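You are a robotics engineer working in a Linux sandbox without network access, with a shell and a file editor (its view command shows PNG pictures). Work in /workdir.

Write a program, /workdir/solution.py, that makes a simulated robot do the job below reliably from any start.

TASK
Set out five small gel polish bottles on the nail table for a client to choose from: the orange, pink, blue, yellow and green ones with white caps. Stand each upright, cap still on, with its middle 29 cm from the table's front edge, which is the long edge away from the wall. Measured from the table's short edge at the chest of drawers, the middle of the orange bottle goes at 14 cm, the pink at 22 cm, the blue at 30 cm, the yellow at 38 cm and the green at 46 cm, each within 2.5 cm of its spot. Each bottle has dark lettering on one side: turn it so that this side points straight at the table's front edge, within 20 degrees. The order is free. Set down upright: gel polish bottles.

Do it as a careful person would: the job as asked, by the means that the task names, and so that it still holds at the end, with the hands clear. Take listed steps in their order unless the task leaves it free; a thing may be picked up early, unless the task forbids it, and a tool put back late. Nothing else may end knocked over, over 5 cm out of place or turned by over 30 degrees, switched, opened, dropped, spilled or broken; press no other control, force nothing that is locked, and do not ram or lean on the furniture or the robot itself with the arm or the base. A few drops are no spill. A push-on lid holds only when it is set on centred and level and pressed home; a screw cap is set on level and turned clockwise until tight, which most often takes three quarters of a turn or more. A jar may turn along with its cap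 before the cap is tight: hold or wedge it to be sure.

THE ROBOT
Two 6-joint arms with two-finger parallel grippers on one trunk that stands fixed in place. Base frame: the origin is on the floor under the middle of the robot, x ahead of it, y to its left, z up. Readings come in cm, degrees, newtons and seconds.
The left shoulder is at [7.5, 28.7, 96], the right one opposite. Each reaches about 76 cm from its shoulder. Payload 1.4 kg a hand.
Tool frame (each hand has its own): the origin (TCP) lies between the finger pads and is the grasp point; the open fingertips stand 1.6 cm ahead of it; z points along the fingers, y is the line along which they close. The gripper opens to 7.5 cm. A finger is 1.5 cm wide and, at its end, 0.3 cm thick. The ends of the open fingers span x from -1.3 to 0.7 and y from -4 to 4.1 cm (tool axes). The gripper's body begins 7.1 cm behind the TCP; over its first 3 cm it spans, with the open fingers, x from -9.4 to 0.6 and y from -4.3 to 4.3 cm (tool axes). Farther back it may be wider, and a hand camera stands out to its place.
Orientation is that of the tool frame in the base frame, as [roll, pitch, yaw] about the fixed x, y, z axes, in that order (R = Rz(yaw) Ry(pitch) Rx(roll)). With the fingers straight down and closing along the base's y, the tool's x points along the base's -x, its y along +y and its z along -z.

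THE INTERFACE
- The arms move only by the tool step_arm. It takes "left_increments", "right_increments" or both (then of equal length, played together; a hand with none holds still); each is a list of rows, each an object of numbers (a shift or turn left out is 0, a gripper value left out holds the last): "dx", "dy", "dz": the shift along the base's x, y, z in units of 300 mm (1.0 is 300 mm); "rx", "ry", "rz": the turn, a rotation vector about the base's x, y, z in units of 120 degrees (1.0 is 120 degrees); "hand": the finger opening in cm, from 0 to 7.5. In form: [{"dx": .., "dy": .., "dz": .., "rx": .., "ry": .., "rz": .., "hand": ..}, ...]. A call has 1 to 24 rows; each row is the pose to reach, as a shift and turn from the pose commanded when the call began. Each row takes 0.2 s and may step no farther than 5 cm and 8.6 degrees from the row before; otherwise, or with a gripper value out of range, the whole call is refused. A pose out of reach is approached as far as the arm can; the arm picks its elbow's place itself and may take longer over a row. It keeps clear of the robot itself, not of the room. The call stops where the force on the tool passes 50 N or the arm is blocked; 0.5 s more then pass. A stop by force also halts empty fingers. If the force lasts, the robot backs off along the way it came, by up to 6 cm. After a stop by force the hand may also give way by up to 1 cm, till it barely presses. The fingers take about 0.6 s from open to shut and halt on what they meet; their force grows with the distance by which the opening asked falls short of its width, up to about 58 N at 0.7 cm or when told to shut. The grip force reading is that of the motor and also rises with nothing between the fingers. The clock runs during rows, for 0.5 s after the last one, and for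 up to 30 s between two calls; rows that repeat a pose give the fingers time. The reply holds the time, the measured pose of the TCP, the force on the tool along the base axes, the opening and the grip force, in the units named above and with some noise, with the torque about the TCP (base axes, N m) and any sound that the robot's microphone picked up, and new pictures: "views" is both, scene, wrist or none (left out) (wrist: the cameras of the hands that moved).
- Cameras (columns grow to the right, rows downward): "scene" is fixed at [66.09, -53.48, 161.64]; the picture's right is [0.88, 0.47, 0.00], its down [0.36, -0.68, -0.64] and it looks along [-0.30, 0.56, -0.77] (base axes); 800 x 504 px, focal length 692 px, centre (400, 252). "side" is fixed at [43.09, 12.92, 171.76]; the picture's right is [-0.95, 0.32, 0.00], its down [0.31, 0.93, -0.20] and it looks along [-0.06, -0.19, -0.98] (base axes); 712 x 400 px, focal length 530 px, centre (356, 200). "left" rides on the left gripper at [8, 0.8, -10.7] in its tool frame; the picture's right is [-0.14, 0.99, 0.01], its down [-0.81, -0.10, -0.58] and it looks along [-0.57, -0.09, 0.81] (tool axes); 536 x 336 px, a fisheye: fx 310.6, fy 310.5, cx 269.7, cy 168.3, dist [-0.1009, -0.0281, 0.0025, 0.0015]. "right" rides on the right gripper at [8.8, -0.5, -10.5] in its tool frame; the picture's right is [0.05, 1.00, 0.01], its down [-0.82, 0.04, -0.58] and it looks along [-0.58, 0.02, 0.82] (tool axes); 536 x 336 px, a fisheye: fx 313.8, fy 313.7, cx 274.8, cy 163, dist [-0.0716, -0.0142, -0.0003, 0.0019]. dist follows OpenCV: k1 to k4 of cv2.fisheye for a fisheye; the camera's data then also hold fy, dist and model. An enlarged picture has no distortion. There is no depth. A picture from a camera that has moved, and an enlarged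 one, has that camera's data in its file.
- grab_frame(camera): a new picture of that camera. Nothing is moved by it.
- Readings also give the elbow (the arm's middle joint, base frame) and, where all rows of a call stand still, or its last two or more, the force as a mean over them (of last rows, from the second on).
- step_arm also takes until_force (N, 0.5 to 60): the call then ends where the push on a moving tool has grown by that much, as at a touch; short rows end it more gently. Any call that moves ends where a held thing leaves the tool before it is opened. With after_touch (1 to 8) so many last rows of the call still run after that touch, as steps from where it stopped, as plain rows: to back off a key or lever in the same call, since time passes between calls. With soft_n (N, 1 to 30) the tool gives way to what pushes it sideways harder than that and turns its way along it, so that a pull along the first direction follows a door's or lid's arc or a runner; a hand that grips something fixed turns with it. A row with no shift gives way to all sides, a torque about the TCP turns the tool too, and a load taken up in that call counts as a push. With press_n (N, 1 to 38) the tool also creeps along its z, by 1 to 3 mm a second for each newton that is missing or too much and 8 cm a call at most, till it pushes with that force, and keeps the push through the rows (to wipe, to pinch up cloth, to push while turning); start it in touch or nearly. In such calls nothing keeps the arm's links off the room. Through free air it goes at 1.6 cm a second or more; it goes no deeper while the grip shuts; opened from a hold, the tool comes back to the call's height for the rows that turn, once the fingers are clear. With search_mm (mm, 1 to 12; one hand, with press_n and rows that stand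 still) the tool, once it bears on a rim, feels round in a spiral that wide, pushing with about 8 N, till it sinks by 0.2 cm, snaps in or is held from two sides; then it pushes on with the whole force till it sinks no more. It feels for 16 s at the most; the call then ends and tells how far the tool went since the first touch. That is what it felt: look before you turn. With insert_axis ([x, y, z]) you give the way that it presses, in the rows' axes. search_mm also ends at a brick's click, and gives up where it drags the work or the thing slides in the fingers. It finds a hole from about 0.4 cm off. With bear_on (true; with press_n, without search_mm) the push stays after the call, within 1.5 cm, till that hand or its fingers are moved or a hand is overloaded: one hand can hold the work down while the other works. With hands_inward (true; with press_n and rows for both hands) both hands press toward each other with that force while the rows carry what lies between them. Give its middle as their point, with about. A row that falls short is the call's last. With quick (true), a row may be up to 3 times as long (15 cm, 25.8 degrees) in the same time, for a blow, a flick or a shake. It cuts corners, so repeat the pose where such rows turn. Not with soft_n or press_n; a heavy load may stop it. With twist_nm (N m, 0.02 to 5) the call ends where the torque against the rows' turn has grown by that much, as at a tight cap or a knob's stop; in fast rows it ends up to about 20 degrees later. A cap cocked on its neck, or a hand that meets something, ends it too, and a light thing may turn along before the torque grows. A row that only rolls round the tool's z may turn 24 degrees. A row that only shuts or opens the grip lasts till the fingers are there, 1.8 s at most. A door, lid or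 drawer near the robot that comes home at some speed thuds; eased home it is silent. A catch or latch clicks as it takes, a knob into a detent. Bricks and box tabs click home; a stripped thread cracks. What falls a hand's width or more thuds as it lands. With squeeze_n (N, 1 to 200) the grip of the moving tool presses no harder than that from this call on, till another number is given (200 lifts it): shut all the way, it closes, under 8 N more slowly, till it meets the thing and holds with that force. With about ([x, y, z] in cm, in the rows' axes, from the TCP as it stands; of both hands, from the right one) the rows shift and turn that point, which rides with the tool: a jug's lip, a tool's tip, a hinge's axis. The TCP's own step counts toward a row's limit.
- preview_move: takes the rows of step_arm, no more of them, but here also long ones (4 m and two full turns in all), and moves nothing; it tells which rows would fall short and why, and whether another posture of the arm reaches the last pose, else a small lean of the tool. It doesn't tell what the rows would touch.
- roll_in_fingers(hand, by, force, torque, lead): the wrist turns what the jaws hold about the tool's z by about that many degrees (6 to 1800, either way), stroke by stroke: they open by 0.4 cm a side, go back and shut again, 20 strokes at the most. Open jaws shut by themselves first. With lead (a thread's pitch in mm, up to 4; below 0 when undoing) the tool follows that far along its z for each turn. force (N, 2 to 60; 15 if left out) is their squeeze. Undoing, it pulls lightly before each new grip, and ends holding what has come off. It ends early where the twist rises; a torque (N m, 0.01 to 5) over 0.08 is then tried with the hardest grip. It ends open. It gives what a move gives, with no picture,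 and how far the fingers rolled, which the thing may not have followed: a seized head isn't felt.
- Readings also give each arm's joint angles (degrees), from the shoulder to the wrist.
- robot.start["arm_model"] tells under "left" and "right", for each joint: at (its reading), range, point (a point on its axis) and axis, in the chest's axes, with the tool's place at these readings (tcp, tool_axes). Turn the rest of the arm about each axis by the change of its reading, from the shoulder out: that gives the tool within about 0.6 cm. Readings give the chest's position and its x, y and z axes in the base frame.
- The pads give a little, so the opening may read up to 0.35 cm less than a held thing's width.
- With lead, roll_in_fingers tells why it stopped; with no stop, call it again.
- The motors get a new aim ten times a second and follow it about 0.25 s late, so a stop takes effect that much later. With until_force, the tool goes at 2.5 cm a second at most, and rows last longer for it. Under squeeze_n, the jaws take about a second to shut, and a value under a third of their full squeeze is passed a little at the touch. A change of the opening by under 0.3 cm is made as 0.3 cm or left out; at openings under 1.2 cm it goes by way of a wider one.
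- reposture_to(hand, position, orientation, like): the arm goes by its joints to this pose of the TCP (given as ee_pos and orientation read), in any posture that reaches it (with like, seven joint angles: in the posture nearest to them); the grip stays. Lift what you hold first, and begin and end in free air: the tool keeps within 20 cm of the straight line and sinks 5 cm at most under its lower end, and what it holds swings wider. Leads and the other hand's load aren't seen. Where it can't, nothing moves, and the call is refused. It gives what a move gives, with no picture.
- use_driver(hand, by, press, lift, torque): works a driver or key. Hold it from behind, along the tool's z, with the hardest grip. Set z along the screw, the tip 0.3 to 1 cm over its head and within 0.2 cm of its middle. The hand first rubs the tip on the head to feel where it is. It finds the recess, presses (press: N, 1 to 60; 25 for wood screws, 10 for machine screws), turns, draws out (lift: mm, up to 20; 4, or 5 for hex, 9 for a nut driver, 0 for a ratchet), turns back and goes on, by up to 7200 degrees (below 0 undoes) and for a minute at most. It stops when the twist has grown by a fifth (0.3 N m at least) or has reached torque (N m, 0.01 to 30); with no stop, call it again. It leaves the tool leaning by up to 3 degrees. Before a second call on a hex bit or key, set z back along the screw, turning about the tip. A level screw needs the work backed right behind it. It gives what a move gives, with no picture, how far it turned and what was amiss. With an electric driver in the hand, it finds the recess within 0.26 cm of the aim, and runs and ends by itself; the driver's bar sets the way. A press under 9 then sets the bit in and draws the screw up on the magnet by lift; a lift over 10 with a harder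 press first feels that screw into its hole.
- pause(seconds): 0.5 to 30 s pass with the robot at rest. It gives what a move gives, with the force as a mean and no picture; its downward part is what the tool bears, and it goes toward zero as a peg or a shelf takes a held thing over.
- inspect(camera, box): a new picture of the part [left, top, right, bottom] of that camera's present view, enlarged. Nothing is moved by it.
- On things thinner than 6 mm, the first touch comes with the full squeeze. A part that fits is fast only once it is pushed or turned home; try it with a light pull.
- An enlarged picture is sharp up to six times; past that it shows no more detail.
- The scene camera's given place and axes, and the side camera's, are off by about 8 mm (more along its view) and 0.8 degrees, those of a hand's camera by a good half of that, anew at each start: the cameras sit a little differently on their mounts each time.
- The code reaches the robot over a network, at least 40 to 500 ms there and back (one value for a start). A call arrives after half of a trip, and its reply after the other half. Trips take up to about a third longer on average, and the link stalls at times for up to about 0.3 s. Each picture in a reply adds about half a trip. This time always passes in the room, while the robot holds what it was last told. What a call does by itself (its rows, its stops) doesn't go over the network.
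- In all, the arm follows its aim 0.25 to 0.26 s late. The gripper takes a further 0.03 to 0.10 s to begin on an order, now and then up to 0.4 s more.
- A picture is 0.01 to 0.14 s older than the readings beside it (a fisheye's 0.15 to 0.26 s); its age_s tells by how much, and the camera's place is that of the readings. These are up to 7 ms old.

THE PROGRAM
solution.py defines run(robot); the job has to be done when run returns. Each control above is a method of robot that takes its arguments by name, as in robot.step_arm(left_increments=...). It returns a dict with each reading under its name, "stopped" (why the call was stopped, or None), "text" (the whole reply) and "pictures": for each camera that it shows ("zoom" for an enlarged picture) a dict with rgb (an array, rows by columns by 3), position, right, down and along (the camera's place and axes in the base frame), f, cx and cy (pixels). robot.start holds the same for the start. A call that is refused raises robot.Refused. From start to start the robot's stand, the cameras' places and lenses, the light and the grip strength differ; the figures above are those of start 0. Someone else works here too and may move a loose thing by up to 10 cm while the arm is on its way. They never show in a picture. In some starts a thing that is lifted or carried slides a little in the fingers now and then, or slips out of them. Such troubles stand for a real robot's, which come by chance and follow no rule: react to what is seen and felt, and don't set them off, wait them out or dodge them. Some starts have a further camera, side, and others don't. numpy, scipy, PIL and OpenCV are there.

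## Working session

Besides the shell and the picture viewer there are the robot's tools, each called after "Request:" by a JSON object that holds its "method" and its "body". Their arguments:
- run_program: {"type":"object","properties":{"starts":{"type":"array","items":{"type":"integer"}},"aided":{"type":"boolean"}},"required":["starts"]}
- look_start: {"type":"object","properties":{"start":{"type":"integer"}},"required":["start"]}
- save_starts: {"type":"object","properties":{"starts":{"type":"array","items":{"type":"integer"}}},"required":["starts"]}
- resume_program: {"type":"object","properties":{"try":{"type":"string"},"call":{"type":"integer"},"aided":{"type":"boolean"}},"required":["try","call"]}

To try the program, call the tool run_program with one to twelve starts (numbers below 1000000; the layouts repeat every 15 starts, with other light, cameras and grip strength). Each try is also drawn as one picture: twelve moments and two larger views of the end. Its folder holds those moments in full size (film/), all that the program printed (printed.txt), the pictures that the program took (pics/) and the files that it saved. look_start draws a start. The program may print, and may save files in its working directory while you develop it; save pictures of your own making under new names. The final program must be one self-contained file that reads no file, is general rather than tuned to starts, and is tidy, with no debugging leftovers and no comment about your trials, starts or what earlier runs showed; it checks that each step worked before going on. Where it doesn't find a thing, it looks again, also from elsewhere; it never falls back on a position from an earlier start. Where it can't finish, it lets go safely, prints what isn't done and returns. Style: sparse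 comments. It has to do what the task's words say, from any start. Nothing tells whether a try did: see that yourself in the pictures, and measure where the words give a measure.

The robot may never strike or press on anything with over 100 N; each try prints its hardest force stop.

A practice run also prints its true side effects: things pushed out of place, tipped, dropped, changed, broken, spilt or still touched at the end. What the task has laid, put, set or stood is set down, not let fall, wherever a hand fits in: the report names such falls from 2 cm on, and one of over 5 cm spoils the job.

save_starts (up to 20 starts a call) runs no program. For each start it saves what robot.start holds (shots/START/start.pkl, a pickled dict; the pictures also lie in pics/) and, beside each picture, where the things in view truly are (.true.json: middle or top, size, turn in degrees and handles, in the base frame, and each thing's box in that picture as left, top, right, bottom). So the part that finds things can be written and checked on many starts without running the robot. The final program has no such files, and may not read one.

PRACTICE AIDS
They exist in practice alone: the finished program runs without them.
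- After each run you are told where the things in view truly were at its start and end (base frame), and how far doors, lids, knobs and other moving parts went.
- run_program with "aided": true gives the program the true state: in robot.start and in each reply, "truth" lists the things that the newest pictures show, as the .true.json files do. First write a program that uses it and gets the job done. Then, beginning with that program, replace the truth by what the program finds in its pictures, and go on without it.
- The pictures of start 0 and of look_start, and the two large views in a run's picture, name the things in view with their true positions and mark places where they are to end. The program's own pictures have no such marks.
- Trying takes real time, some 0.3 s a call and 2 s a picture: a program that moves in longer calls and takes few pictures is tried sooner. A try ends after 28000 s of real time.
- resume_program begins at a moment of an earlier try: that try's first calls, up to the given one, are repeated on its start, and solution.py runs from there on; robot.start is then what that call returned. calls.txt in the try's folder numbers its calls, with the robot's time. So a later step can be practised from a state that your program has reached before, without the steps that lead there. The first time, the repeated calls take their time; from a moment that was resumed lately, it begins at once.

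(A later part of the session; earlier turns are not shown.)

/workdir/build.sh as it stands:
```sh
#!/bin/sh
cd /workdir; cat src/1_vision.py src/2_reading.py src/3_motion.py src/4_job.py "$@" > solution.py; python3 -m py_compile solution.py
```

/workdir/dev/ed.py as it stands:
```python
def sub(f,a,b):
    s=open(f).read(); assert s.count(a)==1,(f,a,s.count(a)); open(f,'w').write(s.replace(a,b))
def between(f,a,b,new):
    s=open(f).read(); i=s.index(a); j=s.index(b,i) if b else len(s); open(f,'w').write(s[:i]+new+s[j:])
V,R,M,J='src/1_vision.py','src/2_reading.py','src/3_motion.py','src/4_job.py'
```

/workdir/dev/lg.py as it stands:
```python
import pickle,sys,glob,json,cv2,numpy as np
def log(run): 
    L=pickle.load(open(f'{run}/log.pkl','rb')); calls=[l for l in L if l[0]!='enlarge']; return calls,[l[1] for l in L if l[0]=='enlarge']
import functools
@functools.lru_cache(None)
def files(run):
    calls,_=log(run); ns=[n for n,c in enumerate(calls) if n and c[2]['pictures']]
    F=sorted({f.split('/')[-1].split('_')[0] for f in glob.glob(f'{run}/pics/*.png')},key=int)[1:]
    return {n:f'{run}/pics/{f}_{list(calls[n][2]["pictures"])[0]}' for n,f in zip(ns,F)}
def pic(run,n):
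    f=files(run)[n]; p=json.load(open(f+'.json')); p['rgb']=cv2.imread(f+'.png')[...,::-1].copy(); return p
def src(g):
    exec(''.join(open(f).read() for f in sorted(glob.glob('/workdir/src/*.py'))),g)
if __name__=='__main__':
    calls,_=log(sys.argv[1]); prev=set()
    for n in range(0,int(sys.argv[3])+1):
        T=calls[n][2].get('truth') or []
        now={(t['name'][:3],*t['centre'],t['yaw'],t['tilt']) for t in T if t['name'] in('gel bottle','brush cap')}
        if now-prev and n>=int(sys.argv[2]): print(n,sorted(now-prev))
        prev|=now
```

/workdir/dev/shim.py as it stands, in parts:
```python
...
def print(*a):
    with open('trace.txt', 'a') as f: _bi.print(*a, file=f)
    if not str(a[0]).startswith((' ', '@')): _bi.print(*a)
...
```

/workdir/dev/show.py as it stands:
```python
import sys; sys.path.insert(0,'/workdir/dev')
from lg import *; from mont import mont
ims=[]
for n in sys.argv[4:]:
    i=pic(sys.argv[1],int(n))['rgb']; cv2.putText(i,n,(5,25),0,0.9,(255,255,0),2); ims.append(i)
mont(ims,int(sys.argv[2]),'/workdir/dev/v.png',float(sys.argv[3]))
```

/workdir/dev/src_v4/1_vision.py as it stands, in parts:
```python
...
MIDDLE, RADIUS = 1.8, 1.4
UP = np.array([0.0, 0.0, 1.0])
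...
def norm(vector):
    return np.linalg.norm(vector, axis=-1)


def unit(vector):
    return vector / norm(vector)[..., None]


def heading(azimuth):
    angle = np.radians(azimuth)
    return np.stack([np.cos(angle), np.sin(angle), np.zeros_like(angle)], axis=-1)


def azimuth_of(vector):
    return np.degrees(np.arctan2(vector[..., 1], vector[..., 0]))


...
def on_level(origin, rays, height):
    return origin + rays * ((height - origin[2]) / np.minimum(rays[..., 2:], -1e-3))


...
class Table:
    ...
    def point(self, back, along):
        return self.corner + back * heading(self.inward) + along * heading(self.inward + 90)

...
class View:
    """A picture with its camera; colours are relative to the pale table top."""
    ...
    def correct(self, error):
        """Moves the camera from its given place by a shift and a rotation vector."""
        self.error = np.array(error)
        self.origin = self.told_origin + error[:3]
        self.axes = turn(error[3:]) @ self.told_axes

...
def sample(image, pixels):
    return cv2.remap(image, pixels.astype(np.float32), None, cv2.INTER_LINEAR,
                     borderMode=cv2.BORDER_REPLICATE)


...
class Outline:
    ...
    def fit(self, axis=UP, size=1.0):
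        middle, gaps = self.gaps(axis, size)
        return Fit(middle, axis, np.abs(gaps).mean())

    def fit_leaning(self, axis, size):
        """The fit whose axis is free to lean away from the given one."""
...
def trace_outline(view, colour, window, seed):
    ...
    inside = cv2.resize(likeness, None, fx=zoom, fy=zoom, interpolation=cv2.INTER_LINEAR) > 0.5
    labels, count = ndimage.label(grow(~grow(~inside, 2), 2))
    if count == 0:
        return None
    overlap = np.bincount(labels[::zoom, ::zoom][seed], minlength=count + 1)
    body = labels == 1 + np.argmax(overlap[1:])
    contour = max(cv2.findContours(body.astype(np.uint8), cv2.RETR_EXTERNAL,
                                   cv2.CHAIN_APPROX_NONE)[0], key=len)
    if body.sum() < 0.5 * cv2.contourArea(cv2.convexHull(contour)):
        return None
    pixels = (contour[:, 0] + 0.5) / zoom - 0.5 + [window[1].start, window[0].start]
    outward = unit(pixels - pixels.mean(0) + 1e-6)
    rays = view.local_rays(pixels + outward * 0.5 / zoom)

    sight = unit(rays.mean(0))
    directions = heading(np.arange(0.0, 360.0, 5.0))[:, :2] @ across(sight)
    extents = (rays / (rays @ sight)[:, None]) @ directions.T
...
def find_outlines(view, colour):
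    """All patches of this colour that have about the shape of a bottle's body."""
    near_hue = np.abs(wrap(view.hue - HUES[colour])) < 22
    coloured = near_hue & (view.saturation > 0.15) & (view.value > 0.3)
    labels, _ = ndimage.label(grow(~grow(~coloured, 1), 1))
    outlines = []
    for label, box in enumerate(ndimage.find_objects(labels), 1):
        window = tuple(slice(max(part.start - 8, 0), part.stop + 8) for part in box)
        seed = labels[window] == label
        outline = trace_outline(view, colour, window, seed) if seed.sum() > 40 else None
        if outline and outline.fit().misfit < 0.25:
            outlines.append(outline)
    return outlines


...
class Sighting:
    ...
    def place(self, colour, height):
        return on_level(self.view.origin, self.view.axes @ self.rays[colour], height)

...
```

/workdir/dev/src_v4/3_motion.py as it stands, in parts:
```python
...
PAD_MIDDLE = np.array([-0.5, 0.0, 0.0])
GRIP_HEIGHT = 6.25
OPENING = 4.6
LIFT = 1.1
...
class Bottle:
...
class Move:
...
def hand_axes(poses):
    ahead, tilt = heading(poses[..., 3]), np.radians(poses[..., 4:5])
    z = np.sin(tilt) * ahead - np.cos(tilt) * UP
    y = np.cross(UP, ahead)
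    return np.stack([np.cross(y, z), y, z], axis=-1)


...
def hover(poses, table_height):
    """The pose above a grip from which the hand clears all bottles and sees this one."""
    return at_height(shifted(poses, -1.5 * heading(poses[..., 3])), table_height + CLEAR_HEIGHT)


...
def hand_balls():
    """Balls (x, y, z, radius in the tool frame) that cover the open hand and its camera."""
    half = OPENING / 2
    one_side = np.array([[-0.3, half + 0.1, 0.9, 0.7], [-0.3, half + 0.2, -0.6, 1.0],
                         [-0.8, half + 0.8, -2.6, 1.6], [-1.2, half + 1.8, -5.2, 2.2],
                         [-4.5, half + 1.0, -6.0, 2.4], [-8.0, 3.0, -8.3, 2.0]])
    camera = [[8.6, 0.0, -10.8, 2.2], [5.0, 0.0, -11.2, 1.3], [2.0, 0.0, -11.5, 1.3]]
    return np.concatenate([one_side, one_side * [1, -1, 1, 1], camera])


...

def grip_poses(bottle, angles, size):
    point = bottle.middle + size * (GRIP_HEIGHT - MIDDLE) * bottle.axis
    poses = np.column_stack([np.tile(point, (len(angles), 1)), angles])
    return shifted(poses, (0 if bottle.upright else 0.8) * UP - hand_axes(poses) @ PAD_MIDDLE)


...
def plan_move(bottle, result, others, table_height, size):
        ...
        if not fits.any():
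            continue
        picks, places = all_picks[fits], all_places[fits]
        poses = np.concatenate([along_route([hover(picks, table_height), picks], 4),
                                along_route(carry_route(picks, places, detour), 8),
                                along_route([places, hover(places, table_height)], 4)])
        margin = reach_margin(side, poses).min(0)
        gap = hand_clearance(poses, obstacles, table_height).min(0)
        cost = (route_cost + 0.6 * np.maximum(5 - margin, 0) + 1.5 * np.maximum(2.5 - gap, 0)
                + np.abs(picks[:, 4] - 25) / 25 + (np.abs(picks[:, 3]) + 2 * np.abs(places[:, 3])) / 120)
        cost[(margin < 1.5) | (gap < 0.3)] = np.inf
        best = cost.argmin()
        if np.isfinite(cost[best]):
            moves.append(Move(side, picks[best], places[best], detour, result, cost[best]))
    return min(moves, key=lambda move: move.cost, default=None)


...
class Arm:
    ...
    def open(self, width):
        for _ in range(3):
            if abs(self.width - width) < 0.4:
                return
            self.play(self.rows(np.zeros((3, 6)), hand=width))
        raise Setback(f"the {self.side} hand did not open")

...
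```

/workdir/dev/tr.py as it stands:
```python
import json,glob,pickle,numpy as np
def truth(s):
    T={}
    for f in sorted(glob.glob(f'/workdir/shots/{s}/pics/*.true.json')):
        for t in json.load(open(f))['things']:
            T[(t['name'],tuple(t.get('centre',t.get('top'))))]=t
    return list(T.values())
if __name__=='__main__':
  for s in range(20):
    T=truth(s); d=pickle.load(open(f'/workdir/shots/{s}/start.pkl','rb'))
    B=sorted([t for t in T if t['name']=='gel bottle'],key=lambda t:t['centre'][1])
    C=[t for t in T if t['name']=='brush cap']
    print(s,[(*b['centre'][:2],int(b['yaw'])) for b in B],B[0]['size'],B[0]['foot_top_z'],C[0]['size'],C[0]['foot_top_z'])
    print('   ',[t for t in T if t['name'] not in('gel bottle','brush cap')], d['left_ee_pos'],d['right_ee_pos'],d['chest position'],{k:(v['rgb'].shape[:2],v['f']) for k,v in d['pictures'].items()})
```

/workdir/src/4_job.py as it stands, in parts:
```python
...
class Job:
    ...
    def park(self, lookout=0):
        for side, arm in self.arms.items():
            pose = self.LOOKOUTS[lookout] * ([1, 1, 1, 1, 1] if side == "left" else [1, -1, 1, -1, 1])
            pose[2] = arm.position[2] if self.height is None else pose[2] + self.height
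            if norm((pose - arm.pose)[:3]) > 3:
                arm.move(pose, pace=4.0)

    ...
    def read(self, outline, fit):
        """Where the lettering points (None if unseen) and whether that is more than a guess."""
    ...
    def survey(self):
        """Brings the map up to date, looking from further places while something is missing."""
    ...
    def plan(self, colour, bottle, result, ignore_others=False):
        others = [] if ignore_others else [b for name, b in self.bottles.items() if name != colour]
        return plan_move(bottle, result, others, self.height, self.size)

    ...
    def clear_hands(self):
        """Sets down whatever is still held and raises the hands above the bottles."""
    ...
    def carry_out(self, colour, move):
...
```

View /workdir/dev/v.png

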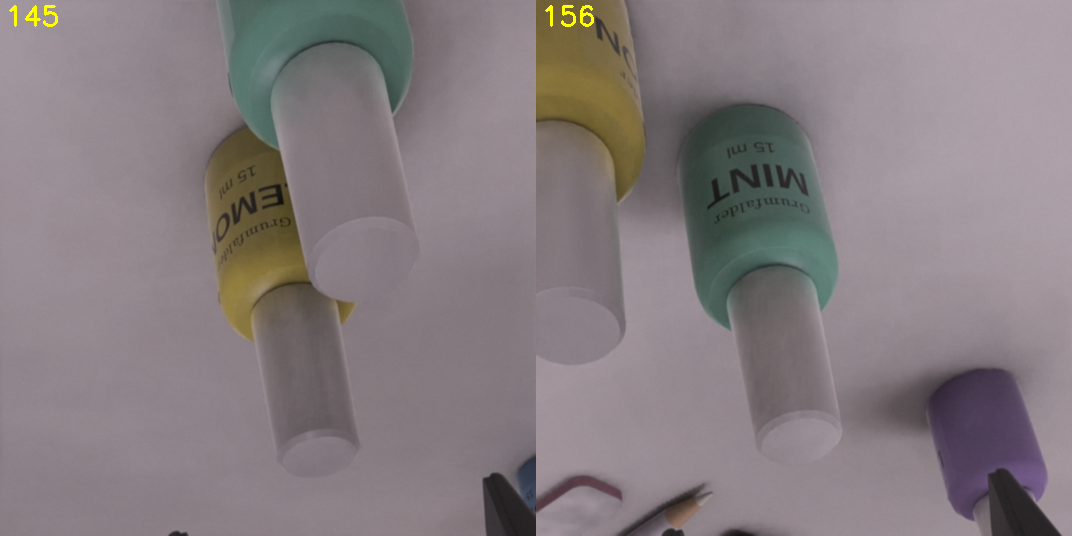

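```bash
cd /workdir && python3 - <<'E'
exec(open('dev/ed.py').read())
sub(M,"GRIP_HEIGHT = 6.25\n","CAMERA = np.array([8.6, 0.0, -10.8])\nGRIP_HEIGHT = 6.25\n")
sub(M,"camera = [[8.6, 0.0, -10.8, 2.2], [5.0","camera = [[*CAMERA, 2.2], [5.0")
sub(M,"def grip_poses(bottle",'''def view_blocked(poses, middle, obstacles):
    """How deep the obstacles reach into the hand camera's view of the body at this place."""
    line = np.linspace(poses[:, :3] + hand_axes(poses) @ CAMERA, middle, 12, axis=1)
    gaps = norm(line[:, :, None] - obstacles[:, :3]) - obstacles[:, 3]
    return (np.linspace(0, 1.5 * RADIUS, 12)[:, None] - gaps).max(axis=(1, 2), initial=0)


def grip_poses(bottle''')
between(M,"        cost = (route_cost + 0.6","        cost[(margin < 1.5)",'''        blocked = sum(view_blocked(pose, bottle.middle, obstacles)
                      for pose in (hover(picks, table_height), picks))
        strain = np.abs(picks[:, 4] - 25) / 25 + np.abs(picks[:, 3]) / 120 + np.abs(places[:, 3]) / 60
        cost = (route_cost + strain + 4 * blocked
                + 0.6 * np.maximum(5 - margin, 0) + 1.5 * np.maximum(2.5 - gap, 0))
''')
E
cat > dev/exp_lie.py <<'E'

def _refresh(robot, cams):
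    start = dict(robot.pause(seconds=0.5)); start['pictures'] = {c: robot.grab_frame(camera=c)['pictures'][c] for c in cams}
    robot.start = start
def _before(robot):
    j = Job(robot); j.survey()
    k = int(abs(robot.start['left_ee_pos'][1]) * 100) % 3
    colour, az, spot = [('blue', 180.0, (24, 31)), ('pink', 100.0, (25, 21)), ('yellow', 10.0, (19, 39))][k]
    b = j.bottles[colour]; lying = Bottle(j.table.point(*spot) + RADIUS * UP, heading(az))
    m = j.plan(colour, lying, b)
    print('setup', colour, az, m is not None)
    j.carry_out(colour, Move(m.side, m.place, m.pick, m.detour, lying, 0)); j.clear_hands(); j.park()
    robot.pause(seconds=3)
    _refresh(robot, ('scene', 'left', 'right'))
    print('SETUP DONE', robot.n)
E
./build.sh dev/shim.py dev/exp_lie.py; cat dev/plansim.py | head -60; time python3 dev/plansim.py 15 move
```

```text
import sys,time; sys.path.insert(0,'/workdir/dev')
import os; os.environ['OMP_NUM_THREADS']='1'
from lg import *; src(globals())
from ev import true_table
from tr import truth
np.set_printoptions(precision=1,suppress=True,linewidth=200)
START={'orange':(17,15,60),'pink':(15,23,-70),'blue':(17,31,-55),'yellow':(15,39,-50),'green':(17,47,50),'purple':(18,58,180)}
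class A:
    def can_follow(s,r): return True
class S:
    def shows_bare(s,p): return np.ones(len(p),bool)
def one(a):
    mode,seed=a; rng=np.random.default_rng(seed); t,_=true_table(truth(seed%15)); tb=Table(t.corner,t.inward)
    j=Job.__new__(Job); j.table=tb; j.height=tb.corner[2]; j.sizes=[]; j.attempts=dict.fromkeys(FROM_SHORT_EDGE,0); j.arms={s:A() for s in HANDS}; j.sightings=[S()]
    st={c:np.array(v,float) for c,v in START.items()}; five=list(FROM_SHORT_EDGE); c0=five[rng.integers(5)]
    if mode=='perm':
        P=[st[c] for c in five]
        for c,i in zip(five,rng.permutation(5)): st[c]=P[i].copy(); st[c][2]=rng.uniform(-180,180)
    else:
        for c in five:
            if c!=c0 and rng.random()<0.3: st[c]=np.array([29,FROM_SHORT_EDGE[c],0.])
        while True:
            p=st[c0][:2]+rng.uniform(3,10)*heading(rng.uniform(0,360))[:2]
            if min(norm(p-v[:2]) for c,v in st.items() if c!=c0)>(3.5 if mode!='lie' else 6.5): break
        st[c0][:2]=p; st[c0][2]+=rng.uniform(-30,30)
    j.bottles={c:Bottle(tb.point(*v[:2])+MIDDLE*UP,UP,tb.inward+180+v[2],True) for c,v in st.items()}
    if mode=='lie': az=rng.uniform(-180,180); st[c0][2]=az; j.bottles[c0]=Bottle(tb.point(*p)+RADIUS*UP,heading(az))
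    n=0; T=0
    while n<30:
        t0=time.process_time(); ch=j.choose(); T=max(T,time.process_time()-t0)
        if not ch: break
        c,m=ch; j.attempts[c]+=1; r=m.result; n+=1
        j.bottles[c]=replace(r,exact=True,facing=rng.uniform(-180,180) if r.facing is None else r.facing) if r.upright else r
    bad=[c for c in five if j.fault(c)]
    return seed,n,T,bad,c0,st[c0],round(min(norm(j.bottles[c0].middle-b.middle) for c,b in j.bottles.items() if c!=c0),1),j.bottles[c0].middle
if __name__=='__main__':
  from multiprocessing import Pool
  with Pool() as P:
    for mode in sys.argv[2:]:
        R=P.map(one,[(mode,s) for s in range(int(sys.argv[1]))]); print(mode,'moves',np.bincount([r[1] for r in R]),'max plan time %.1f'%max(r[2] for r in R),'failed',sum(bool(r[3]) for r in R))
        for r in [r for r in R if r[3]][:8]: print('  ',r[0],r[1],*r[3:])
move moves [0 0 1 7 4 3] max plan time 1.0 failed 0
real	0m8.711s
user	0m14.821s
sys	0m1.189s
```

Request:
{"method": "run_program", "body": {"starts": [20], "aided": true}}

```text
start 20: the program ran to its end; ended at 21 s after 24 calls; force stops 0; side effects: none; picture: runs/018_start20/film.png
truly, at the start (base frame, cm): gel bottle middle [39.1, -13.1, 79.0], turned -30.0 degrees; nail table top [67.7, 47.1, 76.7], turned -90.0 degrees; gel bottle middle [37.0, -5.1, 79.0], turned -160.0 degrees; gel bottle middle [39.0, 2.9, 79.0], turned -145.0 degrees; gel bottle middle [36.9, 10.9, 79.0], turned -140.0 degrees; gel bottle middle [38.9, 18.9, 79.0], turned -40.0 degrees; brush cap middle [36.9, 10.9, 80.5], turned -140.0 degrees; brush cap middle [38.9, 18.9, 80.5], turned -40.0 degrees; brush cap middle [39.0, 2.9, 80.5], turned -145.0 degrees; brush cap middle [39.8, 29.9, 80.5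], turned 90.0 degrees; gel bottle middle [39.8, 29.9, 79.0], turned 90.0 degrees; brush cap middle [37.0, -5.1, 80.5], turned -160.0 degrees; brush cap middle [39.1, -13.1, 80.5], turned -30.0 degrees; worn emery board middle [58.3, 23.8, 76.9], turned -2.0 degrees; thirty second key middle [64.9, 10.6, 85.4], slid to -0.0 (shut 0.0, open 0.2); wax picker pencil middle [58.8, 26.7, 77.1], turned 1.0 degrees
truly, at the end (base frame, cm): gel bottle middle [39.1, -13.1, 79.0], turned -30.0 degrees; nail table top [67.7, 47.1, 76.7], turned -90.0 degrees; gel bottle middle [37.0, -5.1, 79.0], turned -160.0 degrees; gel bottle middle [39.0, 2.9, 79.0], turned -145.0 degrees; gel bottle middle [36.9, 10.9, 79.0], turned -140.0 degrees; gel bottle middle [38.9, 18.9, 79.0], turned -40.0 degrees; brush cap middle [39.0, 2.9, 80.5], turned -145.0 degrees; brush cap middle [37.0, -5.1, 80.5], turned -160.0 degrees; brush cap middle [36.9, 10.9, 80.5], turned -140.0 degrees; brush cap middle [39.1, -13.1, 80.5], turned -30.0 degrees; brush cap middle [38.9, 18.9, 80.5], turned -40.0 degrees; ninety second key middle [65.0, 2.6, 85.4], slid to -0.0 (shut 0.0, open 0.2); sixty second key middle [65.0, 6.6, 85.4], slid to -0.0 (shut 0.0, open 0.2); thirty second key middle [64.9, 10.6, 85.4], slid to -0.0 (shut 0.0, open 0.2); brush cap middle [39.8, 29.9, 80.5], turned 90.0 degrees; curing lamp drawer middle [67.2, 6.6, 77.6], slid to 0.0 (shut 0.0, open 10.0)
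truly, parts that move: thirty second key slides from 0 (shut) to 2 (open) mm: -0 at the start, -0 to -0 on the way, -0 at the end; rhinestone wheel cover turns from 0 (shut) to 360 (open) degrees: 178.6 at the start, 178.6 to 178.6 on the way, 178.6 at the end; sixty second key slides from 0 (shut) to 2 (open) mm: -0 at the start, -0 to -0 on the way, -0 at the end; ninety second key slides from 0 (shut) to 2 (open) mm: -0 at the start, -0 to -0 on the way, -0 at the end; curing lamp drawer slides from 0 (shut) to 100 (open) mm: 0 at the start, 0 to 0 on the way, 0 at the end
setup blue 180.0 True
Traceback (most recent call last):
  File "solution.py", line 1301, in run
    _before(_R); _run(_R)
    ~~~~~~~^^^^
  File "solution.py", line 1316, in _before
    j.carry_out(colour, Move(m.side, m.place, m.pick, m.detour, lying, 0)); j.clear_hands(); j.park()
    ~~~~~~~~~~~^^^^^^^^^^^^^^^^^^^^^^^^^^^^^^^^^^^^^^^^^^^^^^^^^^^^^^^^^^^
  File "solution.py", line 1193, in carry_out
    seen = self.look_from_above(arm, colour, planned, move)
  File "solution.py", line 1116, in look_from_above
    outline, middle = self.find_near(arm, colour, bottle, 3.0)
                      ~~~~~~~~~~~~~~^^^^^^^^^^^^^^^^^^^^^^^^^^
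  File "solution.py", line 1106, in find_near
    raise Setback(f"the {colour} bottle is not where it was expected")
<run_path>.Setback: the blue bottle is not where it was expected
```

```bash
cd /workdir && sed -n '/setup/,/Traceback/p' runs/018_start20/trace.txt | cut -c1-200; python3 dev/show.py runs/018_start20 2 1 23 24
```

```text
setup blue 180.0 True
   #16 12.0 l d [  6.9  -11.76  -5.63] [33.76, 15.4, 97.25] [-179.4, -12.9, 88.1] F [-2.4, 2.3, -1.5] 7.5 0.0 
   #17 15.5 l d [  7.05 -12.01  -5.58] [40.98, 3.22, 91.17] [-179.5, -44.8, 19.5] F [0.8, -5.8, -0.8] 7.5 0.1 
@18 camera_shift: left 7.5 [-0.33  0.18  0.31] (0.0s)
   #19 17.2 l d [0. 0. 0.] [40.91, 3.24, 91.12] [-179.1, -45.1, 19.0] F [0.8, -3.1, -1.0] 6.0 0.1 
@20 camera_shift: left 6.0 [-0.38  0.19  0.32] (0.0s)
   #21 18.9 l d [0. 0. 0.] [40.9, 3.28, 91.11] [-178.9, -45.1, 19.0] F [0.4, -1.2, -1.8] 4.6 0.0 
   #22 20.1 l d [-0.09  0.11 -3.44] [41.02, 3.09, 88.73] [178.5, -45.5, 20.9] F [-0.5, -0.2, 2.7] 4.6 0.0 
@24 enlarge: left blue NONE (0.0s)
Traceback (most recent call last):
```

View /workdir/dev/v.png

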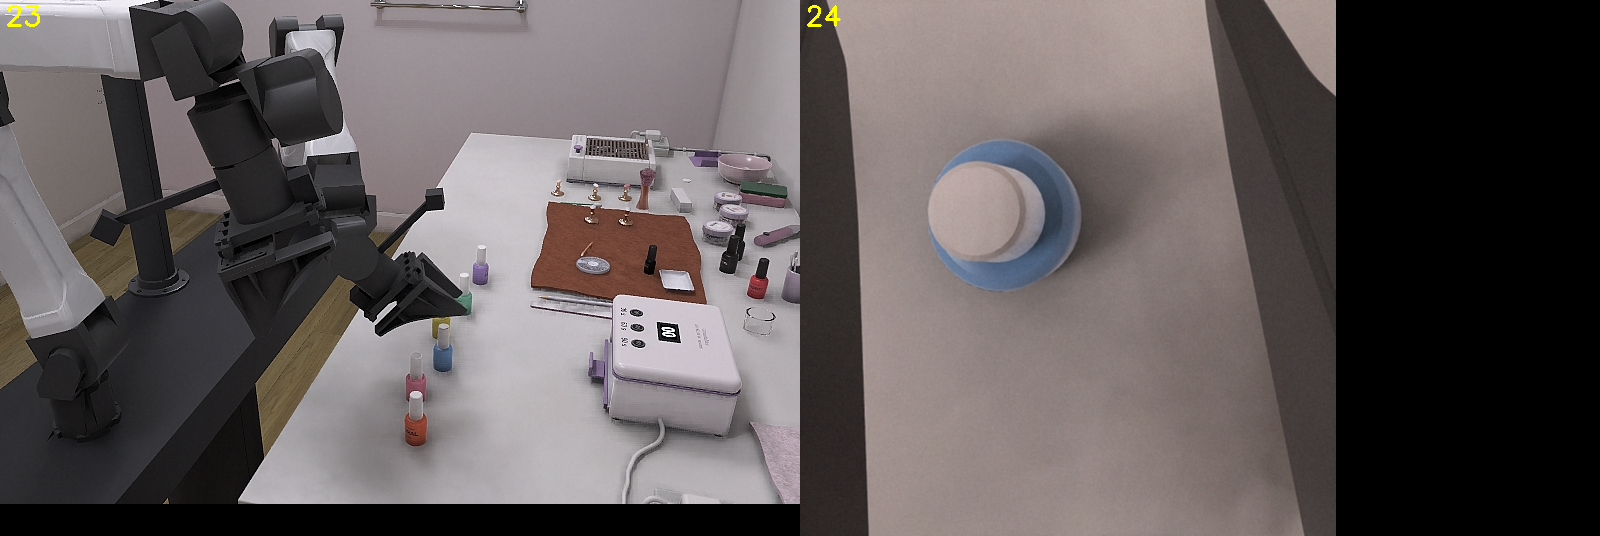

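```bash
cd /workdir && python3 - <<'E'
exec(open('dev/ed.py').read())
sub(V,"body.sum() < 0.5 * cv2.contourArea","body.sum() < 0.3 * cv2.contourArea")
import sys; sys.path.insert(0,'dev')
from lg import *; src(globals())
v=View('left',pic('runs/018_start20',24))
for o in find_outlines(v,'blue'): print(o.unhidden,o.fit(UP,1.022),o.fit_leaning(UP,1.022))
E
python3 dev/t1.py "range(60)" | awk '{print}' | python3 -c "
import sys,re
for l in sys.stdin:
    m=re.search(r'res (\S+)',l)
    if not m or float(m.group(1))>0.35: print(l,end='')
"; ./build.sh dev/shim.py dev/exp_lie.py
```

```text
1.0 Fit(middle=array([39.40805202,  4.13271024, 78.41522782]), axis=array([0., 0., 1.]), misfit=np.float64(0.016889103840775858)) Fit(middle=array([39.38334957,  4.19447362, 78.67002943]), axis=array([ 0.03079527, -0.09032792,  0.99543584]), misfit=np.float64(0.015118197340544077))
7 h-0.9 [-0.4  0.2  0. ] 0.1 rel [0.  0.1] [-0.  -0.1] res 0.5 sc6:0.0,- ri5:0.0,0.0 le6:0.1,0.0 si6:0.1,0.0 0.6 0.1
10 h-2.8 [-0.6 -0.3 -0.2] -0.3 rel [0.1 0. ] [ 0. -0.] res 0.4 sc6:0.0,0.1 ri6:0.1,0.1 le5:0.1,0.0 si6:0.0,- 0.5 0.2
31 h-3.3 [-0.1 -0.6 -0.7] -0.4 rel [0.1 0.1] [-0.1 -0. ] res 0.5 sc6:0.1,0.1 ri6:0.0,- le6:0.1,0.0 si6:0.0,0.0 0.6 0.1
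32 h-0.6 [-0.1 -0.   0.1] -0.2 rel [0.  0.1] [-0.1  0. ] res 0.4 sc6:0.0,0.0 ri6:0.1,0.0 le6:0.0,0.0 si6:0.1,0.0 0.5 0.2
40 h0.5 [-0.7 -0.2 -0.5] -0.0 rel [0.3 0.3] [0.3 1. ] res 0.5 sc6:0.0,0.0 ri6:0.0,0.0 le6:0.0,0.0 si3:0.1,0.0 0.5 0.1
```

Request:
{"method": "run_program", "body": {"starts": [20,21,22], "aided": true}}

```text
start 20: the program ran to its end; ended at 276 s after 240 calls; force stops 0; side effects: colour tipped; picture: runs/019_start20/film.png
truly, at the start (base frame, cm): gel bottle middle [39.1, -13.1, 79.0], turned -30.0 degrees; nail table top [67.7, 47.1, 76.7], turned -90.0 degrees; gel bottle middle [37.0, -5.1, 79.0], turned -160.0 degrees; gel bottle middle [39.0, 2.9, 79.0], turned -145.0 degrees; gel bottle middle [36.9, 10.9, 79.0], turned -140.0 degrees; gel bottle middle [38.9, 18.9, 79.0], turned -40.0 degrees; brush cap middle [36.9, 10.9, 80.5], turned -140.0 degrees; brush cap middle [38.9, 18.9, 80.5], turned -40.0 degrees; brush cap middle [39.0, 2.9, 80.5], turned -145.0 degrees; brush cap middle [39.8, 29.9, 80.5], turned 90.0 degrees; gel bottle middle [39.8, 29.9, 79.0], turned 90.0 degrees; brush cap middle [37.0, -5.1, 80.5], turned -160.0 degrees; brush cap middle [39.1, -13.1, 80.5], turned -30.0 degrees; worn emery board middle [58.3, 23.8, 76.9], turned -2.0 degrees; thirty second key middle [64.9, 10.6, 85.4], slid to -0.0 (shut 0.0, open 0.2); wax picker pencil middle [58.8, 26.7, 77.1], turned 1.0 degrees
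truly, at the end (base frame, cm): gel bottle middle [51.1, -13.7, 79.0], turned -88.0 degrees; nail table top [67.7, 47.1, 76.7], turned -90.0 degrees; gel bottle middle [51.6, -5.5, 79.0], turned -89.0 degrees; gel bottle middle [45.2, 3.8, 78.1], turned 84.0 degrees; gel bottle middle [51.0, 10.2, 79.0], turned -92.0 degrees; gel bottle middle [51.4, 18.2, 79.0], turned -93.0 degrees; brush cap middle [39.8, 29.9, 80.5], turned 90.0 degrees; brush cap middle [43.7, 3.9, 78.1], turned 84.0 degrees; brush cap middle [51.0, 10.2, 80.5], turned -92.0 degrees; brush cap middle [51.1, -13.7, 80.5], turned -88.0 degrees; gel bottle middle [39.8, 29.9, 79.0], turned 90.0 degrees; brush cap middle [51.4, 18.2, 80.5], turned -93.0 degrees; brush cap middle [51.6, -5.5, 80.5], turned -89.0 degrees; thirty second key middle [64.9, 10.6, 85.4], slid to -0.0 (shut 0.0, open 0.2); worn emery board middle [58.3, 23.8, 76.9], turned -2.0 degrees; sixty second key middle [65.0, 6.6, 85.4], slid to -0.0 (shut 0.0, open 0.2)
truly, parts that move: thirty second key slides from 0 (shut) to 2 (open) mm: -0 at the start, -0 to -0 on the way, -0 at the end; rhinestone wheel cover turns from 0 (shut) to 360 (open) degrees: 178.6 at the start, 178.6 to 178.6 on the way, 178.6 at the end; sixty second key slides from 0 (shut) to 2 (open) mm: -0 at the start, -0 to -0 on the way, -0 at the end; ninety second key slides from 0 (shut) to 2 (open) mm: -0 at the start, -0 to -0 on the way, -0 at the end; curing lamp drawer slides from 0 (shut) to 100 (open) mm: 0 at the start, 0 to 0 on the way, 0 at the end; tweezer arm turns from 0 (shut) to 3 (open) degrees: -0 at the start, -0 to -0 on the way, -0 at the end
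setup blue 180.0 True
SETUP DONE 57
Not done: the blue bottle lies on its side.

start 21: the program ran to its end; ended at 12 s after 15 calls; force stops 0; side effects: none; picture: runs/019_start21/film.png
truly, at the start (base frame, cm): gel bottle middle [38.3, -14.3, 80.0], turned -35.0 degrees; nail table top [72.9, 43.9, 77.7], turned -95.0 degrees; gel bottle middle [37.0, -6.0, 80.0], turned -165.0 degrees; gel bottle middle [39.7, 1.9, 80.0], turned -150.0 degrees; gel bottle middle [38.4, 10.2, 80.0], turned -145.0 degrees; gel bottle middle [41.1, 18.1, 80.0], turned -45.0 degrees; brush cap middle [38.4, 10.2, 81.6], turned -145.0 degrees; brush cap middle [38.3, -14.3, 81.6], turned -35.0 degrees; brush cap middle [37.0, -6.0, 81.6], turned -165.0 degrees; brush cap middle [41.1, 18.1, 81.6], turned -45.0 degrees; brush cap middle [39.7, 1.9, 81.6], turned -150.0 degrees; brush cap middle [43.0, 29.1, 81.6], turned 85.0 degrees; gel bottle middle [43.0, 29.1, 80.0], turned 85.0 degrees; thirty second key middle [66.7, 7.2, 86.6], slid to -0.0 (shut 0.0, open 0.2); worn emery board middle [61.2, 21.3, 77.9], turned -7.0 degrees; sixty second key middle [66.3, 3.2, 86.6], slid to -0.0 (shut 0.0, open 0.2)
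truly, at the end (base frame, cm): gel bottle middle [38.3, -14.3, 80.0], turned -35.0 degrees; nail table top [72.9, 43.9, 77.7], turned -95.0 degrees; gel bottle middle [37.0, -6.0, 80.0], turned -165.0 degrees; gel bottle middle [39.7, 1.9, 80.0], turned -150.0 degrees; gel bottle middle [38.4, 10.2, 80.0], turned -145.0 degrees; gel bottle middle [41.1, 18.1, 80.0], turned -45.0 degrees; brush cap middle [43.0, 29.1, 81.6], turned 85.0 degrees; brush cap middle [41.1, 18.1, 81.6], turned -45.0 degrees; brush cap middle [38.3, -14.3, 81.6], turned -35.0 degrees; brush cap middle [38.4, 10.2, 81.6], turned -145.0 degrees; gel bottle middle [43.0, 29.1, 80.0], turned 85.0 degrees; brush cap middle [37.0, -6.0, 81.6], turned -165.0 degrees; brush cap middle [39.7, 1.9, 81.6], turned -150.0 degrees; worn emery board middle [61.2, 21.3, 77.9], turned -7.0 degrees; wax picker pencil middle [62.0, 24.2, 78.1], turned -4.0 degrees
truly, parts that move: thirty second key slides from 0 (shut) to 2 (open) mm: -0 at the start, -0 to -0 on the way, -0 at the end; sixty second key slides from 0 (shut) to 2 (open) mm: -0 at the start, -0 to -0 on the way, -0 at the end; ninety second key slides from 0 (shut) to 2 (open) mm: -0 at the start, -0 to -0 on the way, -0 at the end
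setup pink 100.0 False
Traceback (most recent call last):
  File "solution.py", line 1301, in run
    _before(_R); _run(_R)
    ~~~~~~~^^^^
  File "solution.py", line 1316, in _before
    j.carry_out(colour, Move(m.side, m.place, m.pick, m.detour, lying, 0)); j.clear_hands(); j.park()
                             ^^^^^^
AttributeError: 'NoneType' object has no attribute 'side'

start 22: the program ran to its end; ended at 11 s after 14 calls; force stops 0; side effects: none; picture: runs/019_start22/film.png
truly, at the start (base frame, cm): gel bottle middle [42.8, -17.1, 77.6], turned -35.0 degrees; nail table top [76.4, 40.4, 75.4], turned -95.0 degrees; gel bottle middle [41.4, -8.9, 77.6], turned -165.0 degrees; gel bottle middle [44.1, -1.1, 77.6], turned -150.0 degrees; gel bottle middle [42.7, 7.0, 77.6], turned -145.0 degrees; gel bottle middle [45.3, 14.8, 77.6], turned -45.0 degrees; brush cap middle [41.4, -8.9, 79.2], turned -165.0 degrees; brush cap middle [42.8, -17.1, 79.2], turned -35.0 degrees; brush cap middle [42.7, 7.0, 79.2], turned -145.0 degrees; brush cap middle [45.3, 14.8, 79.2], turned -45.0 degrees; brush cap middle [44.1, -1.1, 79.2], turned -150.0 degrees; brush cap middle [47.2, 25.7, 79.2], turned 85.0 degrees; gel bottle middle [47.2, 25.7, 77.6], turned 85.0 degrees; wax picker pencil middle [63.1, 21.4, 75.8], turned -3.0 degrees; worn emery board middle [65.1, 18.1, 75.6], turned -7.0 degrees; ninety second key middle [69.9, -3.7, 84.1], slid to -0.0 (shut 0.0, open 0.2)
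truly, at the end (base frame, cm): gel bottle middle [42.8, -17.1, 77.6], turned -35.0 degrees; nail table top [76.4, 40.4, 75.4], turned -95.0 degrees; gel bottle middle [41.4, -8.9, 77.6], turned -165.0 degrees; gel bottle middle [44.1, -1.1, 77.6], turned -150.0 degrees; gel bottle middle [42.7, 7.0, 77.6], turned -145.0 degrees; gel bottle middle [45.3, 14.8, 77.6], turned -45.0 degrees; brush cap middle [42.8, -17.1, 79.2], turned -35.0 degrees; brush cap middle [47.2, 25.7, 79.2], turned 85.0 degrees; brush cap middle [45.3, 14.8, 79.2], turned -45.0 degrees; brush cap middle [41.4, -8.9, 79.2], turned -165.0 degrees; gel bottle middle [47.2, 25.7, 77.6], turned 85.0 degrees; brush cap middle [42.7, 7.0, 79.2], turned -145.0 degrees; brush cap middle [44.1, -1.1, 79.2], turned -150.0 degrees; wax picker pencil middle [63.1, 21.4, 75.8], turned -3.0 degrees
truly, parts that move: ninety second key slides from 0 (shut) to 2 (open) mm: -0 at the start, -0 to -0 on the way, -0 at the end
setup yellow 10.0 False
Traceback (most recent call last):
  File "solution.py", line 1301, in run
    _before(_R); _run(_R)
    ~~~~~~~^^^^
  File "solution.py", line 1316, in _before
    j.carry_out(colour, Move(m.side, m.place, m.pick, m.detour, lying, 0)); j.clear_hands(); j.park()
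                             ^^^^^^
AttributeError: 'NoneType' object has no attribute 'side'
```

```bash
cd /workdir; grep -E 'survey|choose|SETUP|Looking|preview' runs/019_start20/trace.txt | cut -c1-260
```

```text
@15 survey: [ 22.43 -28.42  76.89] 0.6 size 1.022 orange[17.05 14.96] 60 pink[15.03 22.97] -70 blue[17.02 30.99] -55 yellow[15.04 39.  ] -50 green[17.04 47.01] 50? purple[18.06 58.05] None? (1.1s)
SETUP DONE 57
@73 survey: [ 22.29 -28.5   76.92] 0.7 size 1.022 orange[17.05 15.07] 60 pink[15.06 23.08] -70 yellow[15.07 39.11] -50 green[17.07 47.15] 50? purple[18.09 58.17] None? blue[23.96 31.91] LYING -6 None? (1.7s)
   #74 preview every row is in reach
@74 choose: yellow left [ 36.63  11.13  83.05 -50.    25.  ] [50.4   9.83 83.05 -0.   25.  ] [0. 0. 0.] 0.4 (0.3s)
@118 survey: [ 22.27 -28.47  76.9 ] 0.6 size 1.022 orange[17.05 15.05] 60 pink[15.06 23.06] -70 yellow[29.12 38.24] 0 green[17.07 47.14] 50? purple[18.07 58.17] None? blue[23.92 31.98] LYING 174 None? (1.6s)
   #119 preview every row is in reach
@119 choose: green left [38.53 18.51 83.03 50.   25.  ] [50.3  17.85 83.03  0.42 25.  ] [0. 0. 0.] 0.4 (0.3s)
@161 survey: [ 22.25 -28.5   76.88] 0.6 size 1.022 orange[17.05 15.07] 60 pink[15.06 23.08] -70 yellow[29.15 38.24] 0 green[29.65 46.29] -1 purple[18.1  58.17] None? blue[23.9  32.01] LYING -6 None? (1.6s)
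   #162 preview every row is in reach
@162 choose: orange right [ 38.89 -13.63  83.02  60.    25.  ] [ 50.63 -14.18  83.02   0.21  25.  ] [0. 0. 0.] 0.5 (0.2s)
@202 survey: [ 22.24 -28.49  76.89] 0.6 size 1.022 orange[29.1  14.35] 0 pink[15.08 23.05] -70 yellow[29.14 38.25] 0 green[29.65 46.32] -1 purple[18.09 58.2 ] None? blue[23.95 31.92] LYING -6 None? (1.6s)
   #203 preview every row is in reach
@203 choose: pink right [ 36.67  -5.04  83.02 -30.    25.  ] [50.65 -6.46 83.02 39.59 25.  ] [0. 0. 0.] 0.9 (0.1s)
@240 survey: [ 22.24 -28.49  76.87] 0.6 size 1.022 orange[29.1  14.37] 0 pink[29.65 22.51] -2 yellow[29.14 38.27] 0 green[29.65 46.36] -1 purple[18.09 58.2 ] None? blue[23.93 31.95] LYING -6 None? (1.7s)
```

```bash
cd /workdir && python3 - <<'E'
exec(open('dev/ed.py').read())
between(R,"def lying_axis(outlines):","def unwrap_ink",'''def cap_contrast(outline, axis):
    """How much the brightness varies across the place where this axis puts the cap."""
    view, middle = outline.view, outline.fit(axis).middle
    aside = np.cross(axis, unit(middle - view.origin))
    along, out = np.mgrid[2.8:4.4:0.2, -1.4:1.5:0.1][..., None]
    pixels = view.pixels(middle + along * axis + out * unit(aside))
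    pale = (sample(view.saturation, pixels) < 0.2) & (sample(view.value, pixels) > 0.33)
    profile = np.median(sample(view.value, pixels), axis=0)
    return np.abs(np.diff(profile)).sum() * (norm(aside) * pale.mean()) ** 4


def lying_axis(outlines):
    """The way the cap points if the outlines are those of a lying bottle, else None."""
    def misfit(axis):
        return sum(outline.fit(axis).misfit for outline in outlines)

    coarse = min(np.arange(0.0, 360.0, 10.0), key=lambda azimuth: misfit(heading(azimuth)))
    axis = min(heading(coarse + np.arange(-8.0, 9.0, 2.0)), key=misfit)
    if misfit(axis) > 0.8 * misfit(UP):
        return None
    return max((axis, -axis), key=lambda way: sum(cap_contrast(o, way) for o in outlines))


''')
import sys; sys.path.insert(0,'dev')
from lg import *; src(globals())
run='runs/019_start20'; calls,E=log(run)
for e in E:
    if e['colour']=='blue' and e['n']>57:
        v=View(e['camera'],pic(run,e['n'])); v.correct(e['error'])
        for o in find_outlines(v,'blue'): 
            a=lying_axis([o]); print(e['n'],e['camera'],'%.2f %.2f'%(cap_contrast(o,heading(174.)),cap_contrast(o,heading(-6.))),'%.3f %.3f %.3f'%tuple(o.fit(x).misfit for x in (heading(174.),heading(-6.),UP)),a is not None and round(azimuth_of(a)))
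E
./build.sh dev/shim.py; sed -n 50,62p runs/019_start20/calls.txt | cut -c1-150
```

```text
73 left 0.49 0.10 0.019 0.019 0.197 174
118 left 0.48 0.19 0.033 0.038 0.204 174
161 left 0.48 0.07 0.023 0.024 0.184 174
202 left 0.48 0.12 0.025 0.027 0.190 174
240 left 0.48 0.15 0.024 0.025 0.179 174
50 59.5 s step_arm
51 60.8 s step_arm
52 63.0 s step_arm
53 66.7 s pause
54 67.8 s pause
55 68.0 s grab_frame
56 68.2 s grab_frame
57 68.4 s grab_frame
58 69.2 s grab_frame
59 69.4 s grab_frame
60 69.6 s grab_frame
61 70.3 s inspect
62 70.5 s inspect
```

```bash
cd /workdir && cat > dev/exp_resume.py <<'E'

def _before(robot):
    start = dict(robot.pause(seconds=0.5)); start['pictures'] = {c: robot.grab_frame(camera=c)['pictures'][c] for c in ('scene', 'left', 'right')}
    robot.start = start
E
python3 - <<'E'
import sys; sys.path.insert(0,'dev')
from lg import *
exec(''.join(open(f).read() for f in sorted(glob.glob('/workdir/src/*.py'))).replace('misfit < 0.25','misfit < 0.6'))
run='runs/019_start20'; calls,E=log(run)
np.set_printoptions(precision=2,suppress=True)
for n in range(58,73):
    if calls[n][0]=='grab_frame':
        c=calls[n][1]['camera']; v=View(c,pic(run,n)); print(n,c,v.pixels(np.array([45.2,3.8,78.1])))
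        for o in find_outlines(v,'blue'):
            for a in (UP,heading(174.)):
                f=o.fit(a); ray=f.middle-v.origin; p=on_level(v.origin,ray,78.7); print('    ',p,'%.3f odd %.2f'%(f.misfit,np.log(norm(ray)/norm(p-v.origin))),o.unhidden)
E
python3 dev/show.py runs/019_start20 3 0.8 58 59 60
```

```text
58 scene [478.19 351.  ]
     [47.27  0.79 78.7 ] 0.304 odd -0.03 1.0
     [47.18  0.71 78.7 ] 0.026 odd 0.02 1.0
59 left [197.65 158.45]
     [42.79  6.66 78.7 ] 0.270 odd 0.11 1.0
     [42.62  6.71 78.7 ] 0.074 odd 0.12 1.0
60 right [372.27 162.4 ]
     [47.    4.29 78.7 ] 0.103 odd 0.32 0.5694444444444444
     [47.95  4.05 78.7 ] 0.040 odd -0.06 0.5694444444444444
     [141.16  35.25  78.7 ] 0.195 odd -0.12 1.0
     [140.93  35.18  78.7 ] 0.128 odd -0.19 1.0
70 scene [478.19 351.  ]
     [47.28  0.78 78.7 ] 0.302 odd -0.02 1.0
     [47.19  0.71 78.7 ] 0.025 odd 0.02 1.0
71 left [196.05 166.31]
     [43.39  5.98 78.7 ] 0.169 odd 0.01 0.8194444444444444
     [43.19  6.01 78.7 ] 0.070 odd 0.07 0.8194444444444444
72 right [388.71 149.13]
     [46.78  3.44 78.7 ] 0.275 odd -0.02 1.0
     [46.64  3.49 78.7 ] 0.044 odd 0.00 1.0
```

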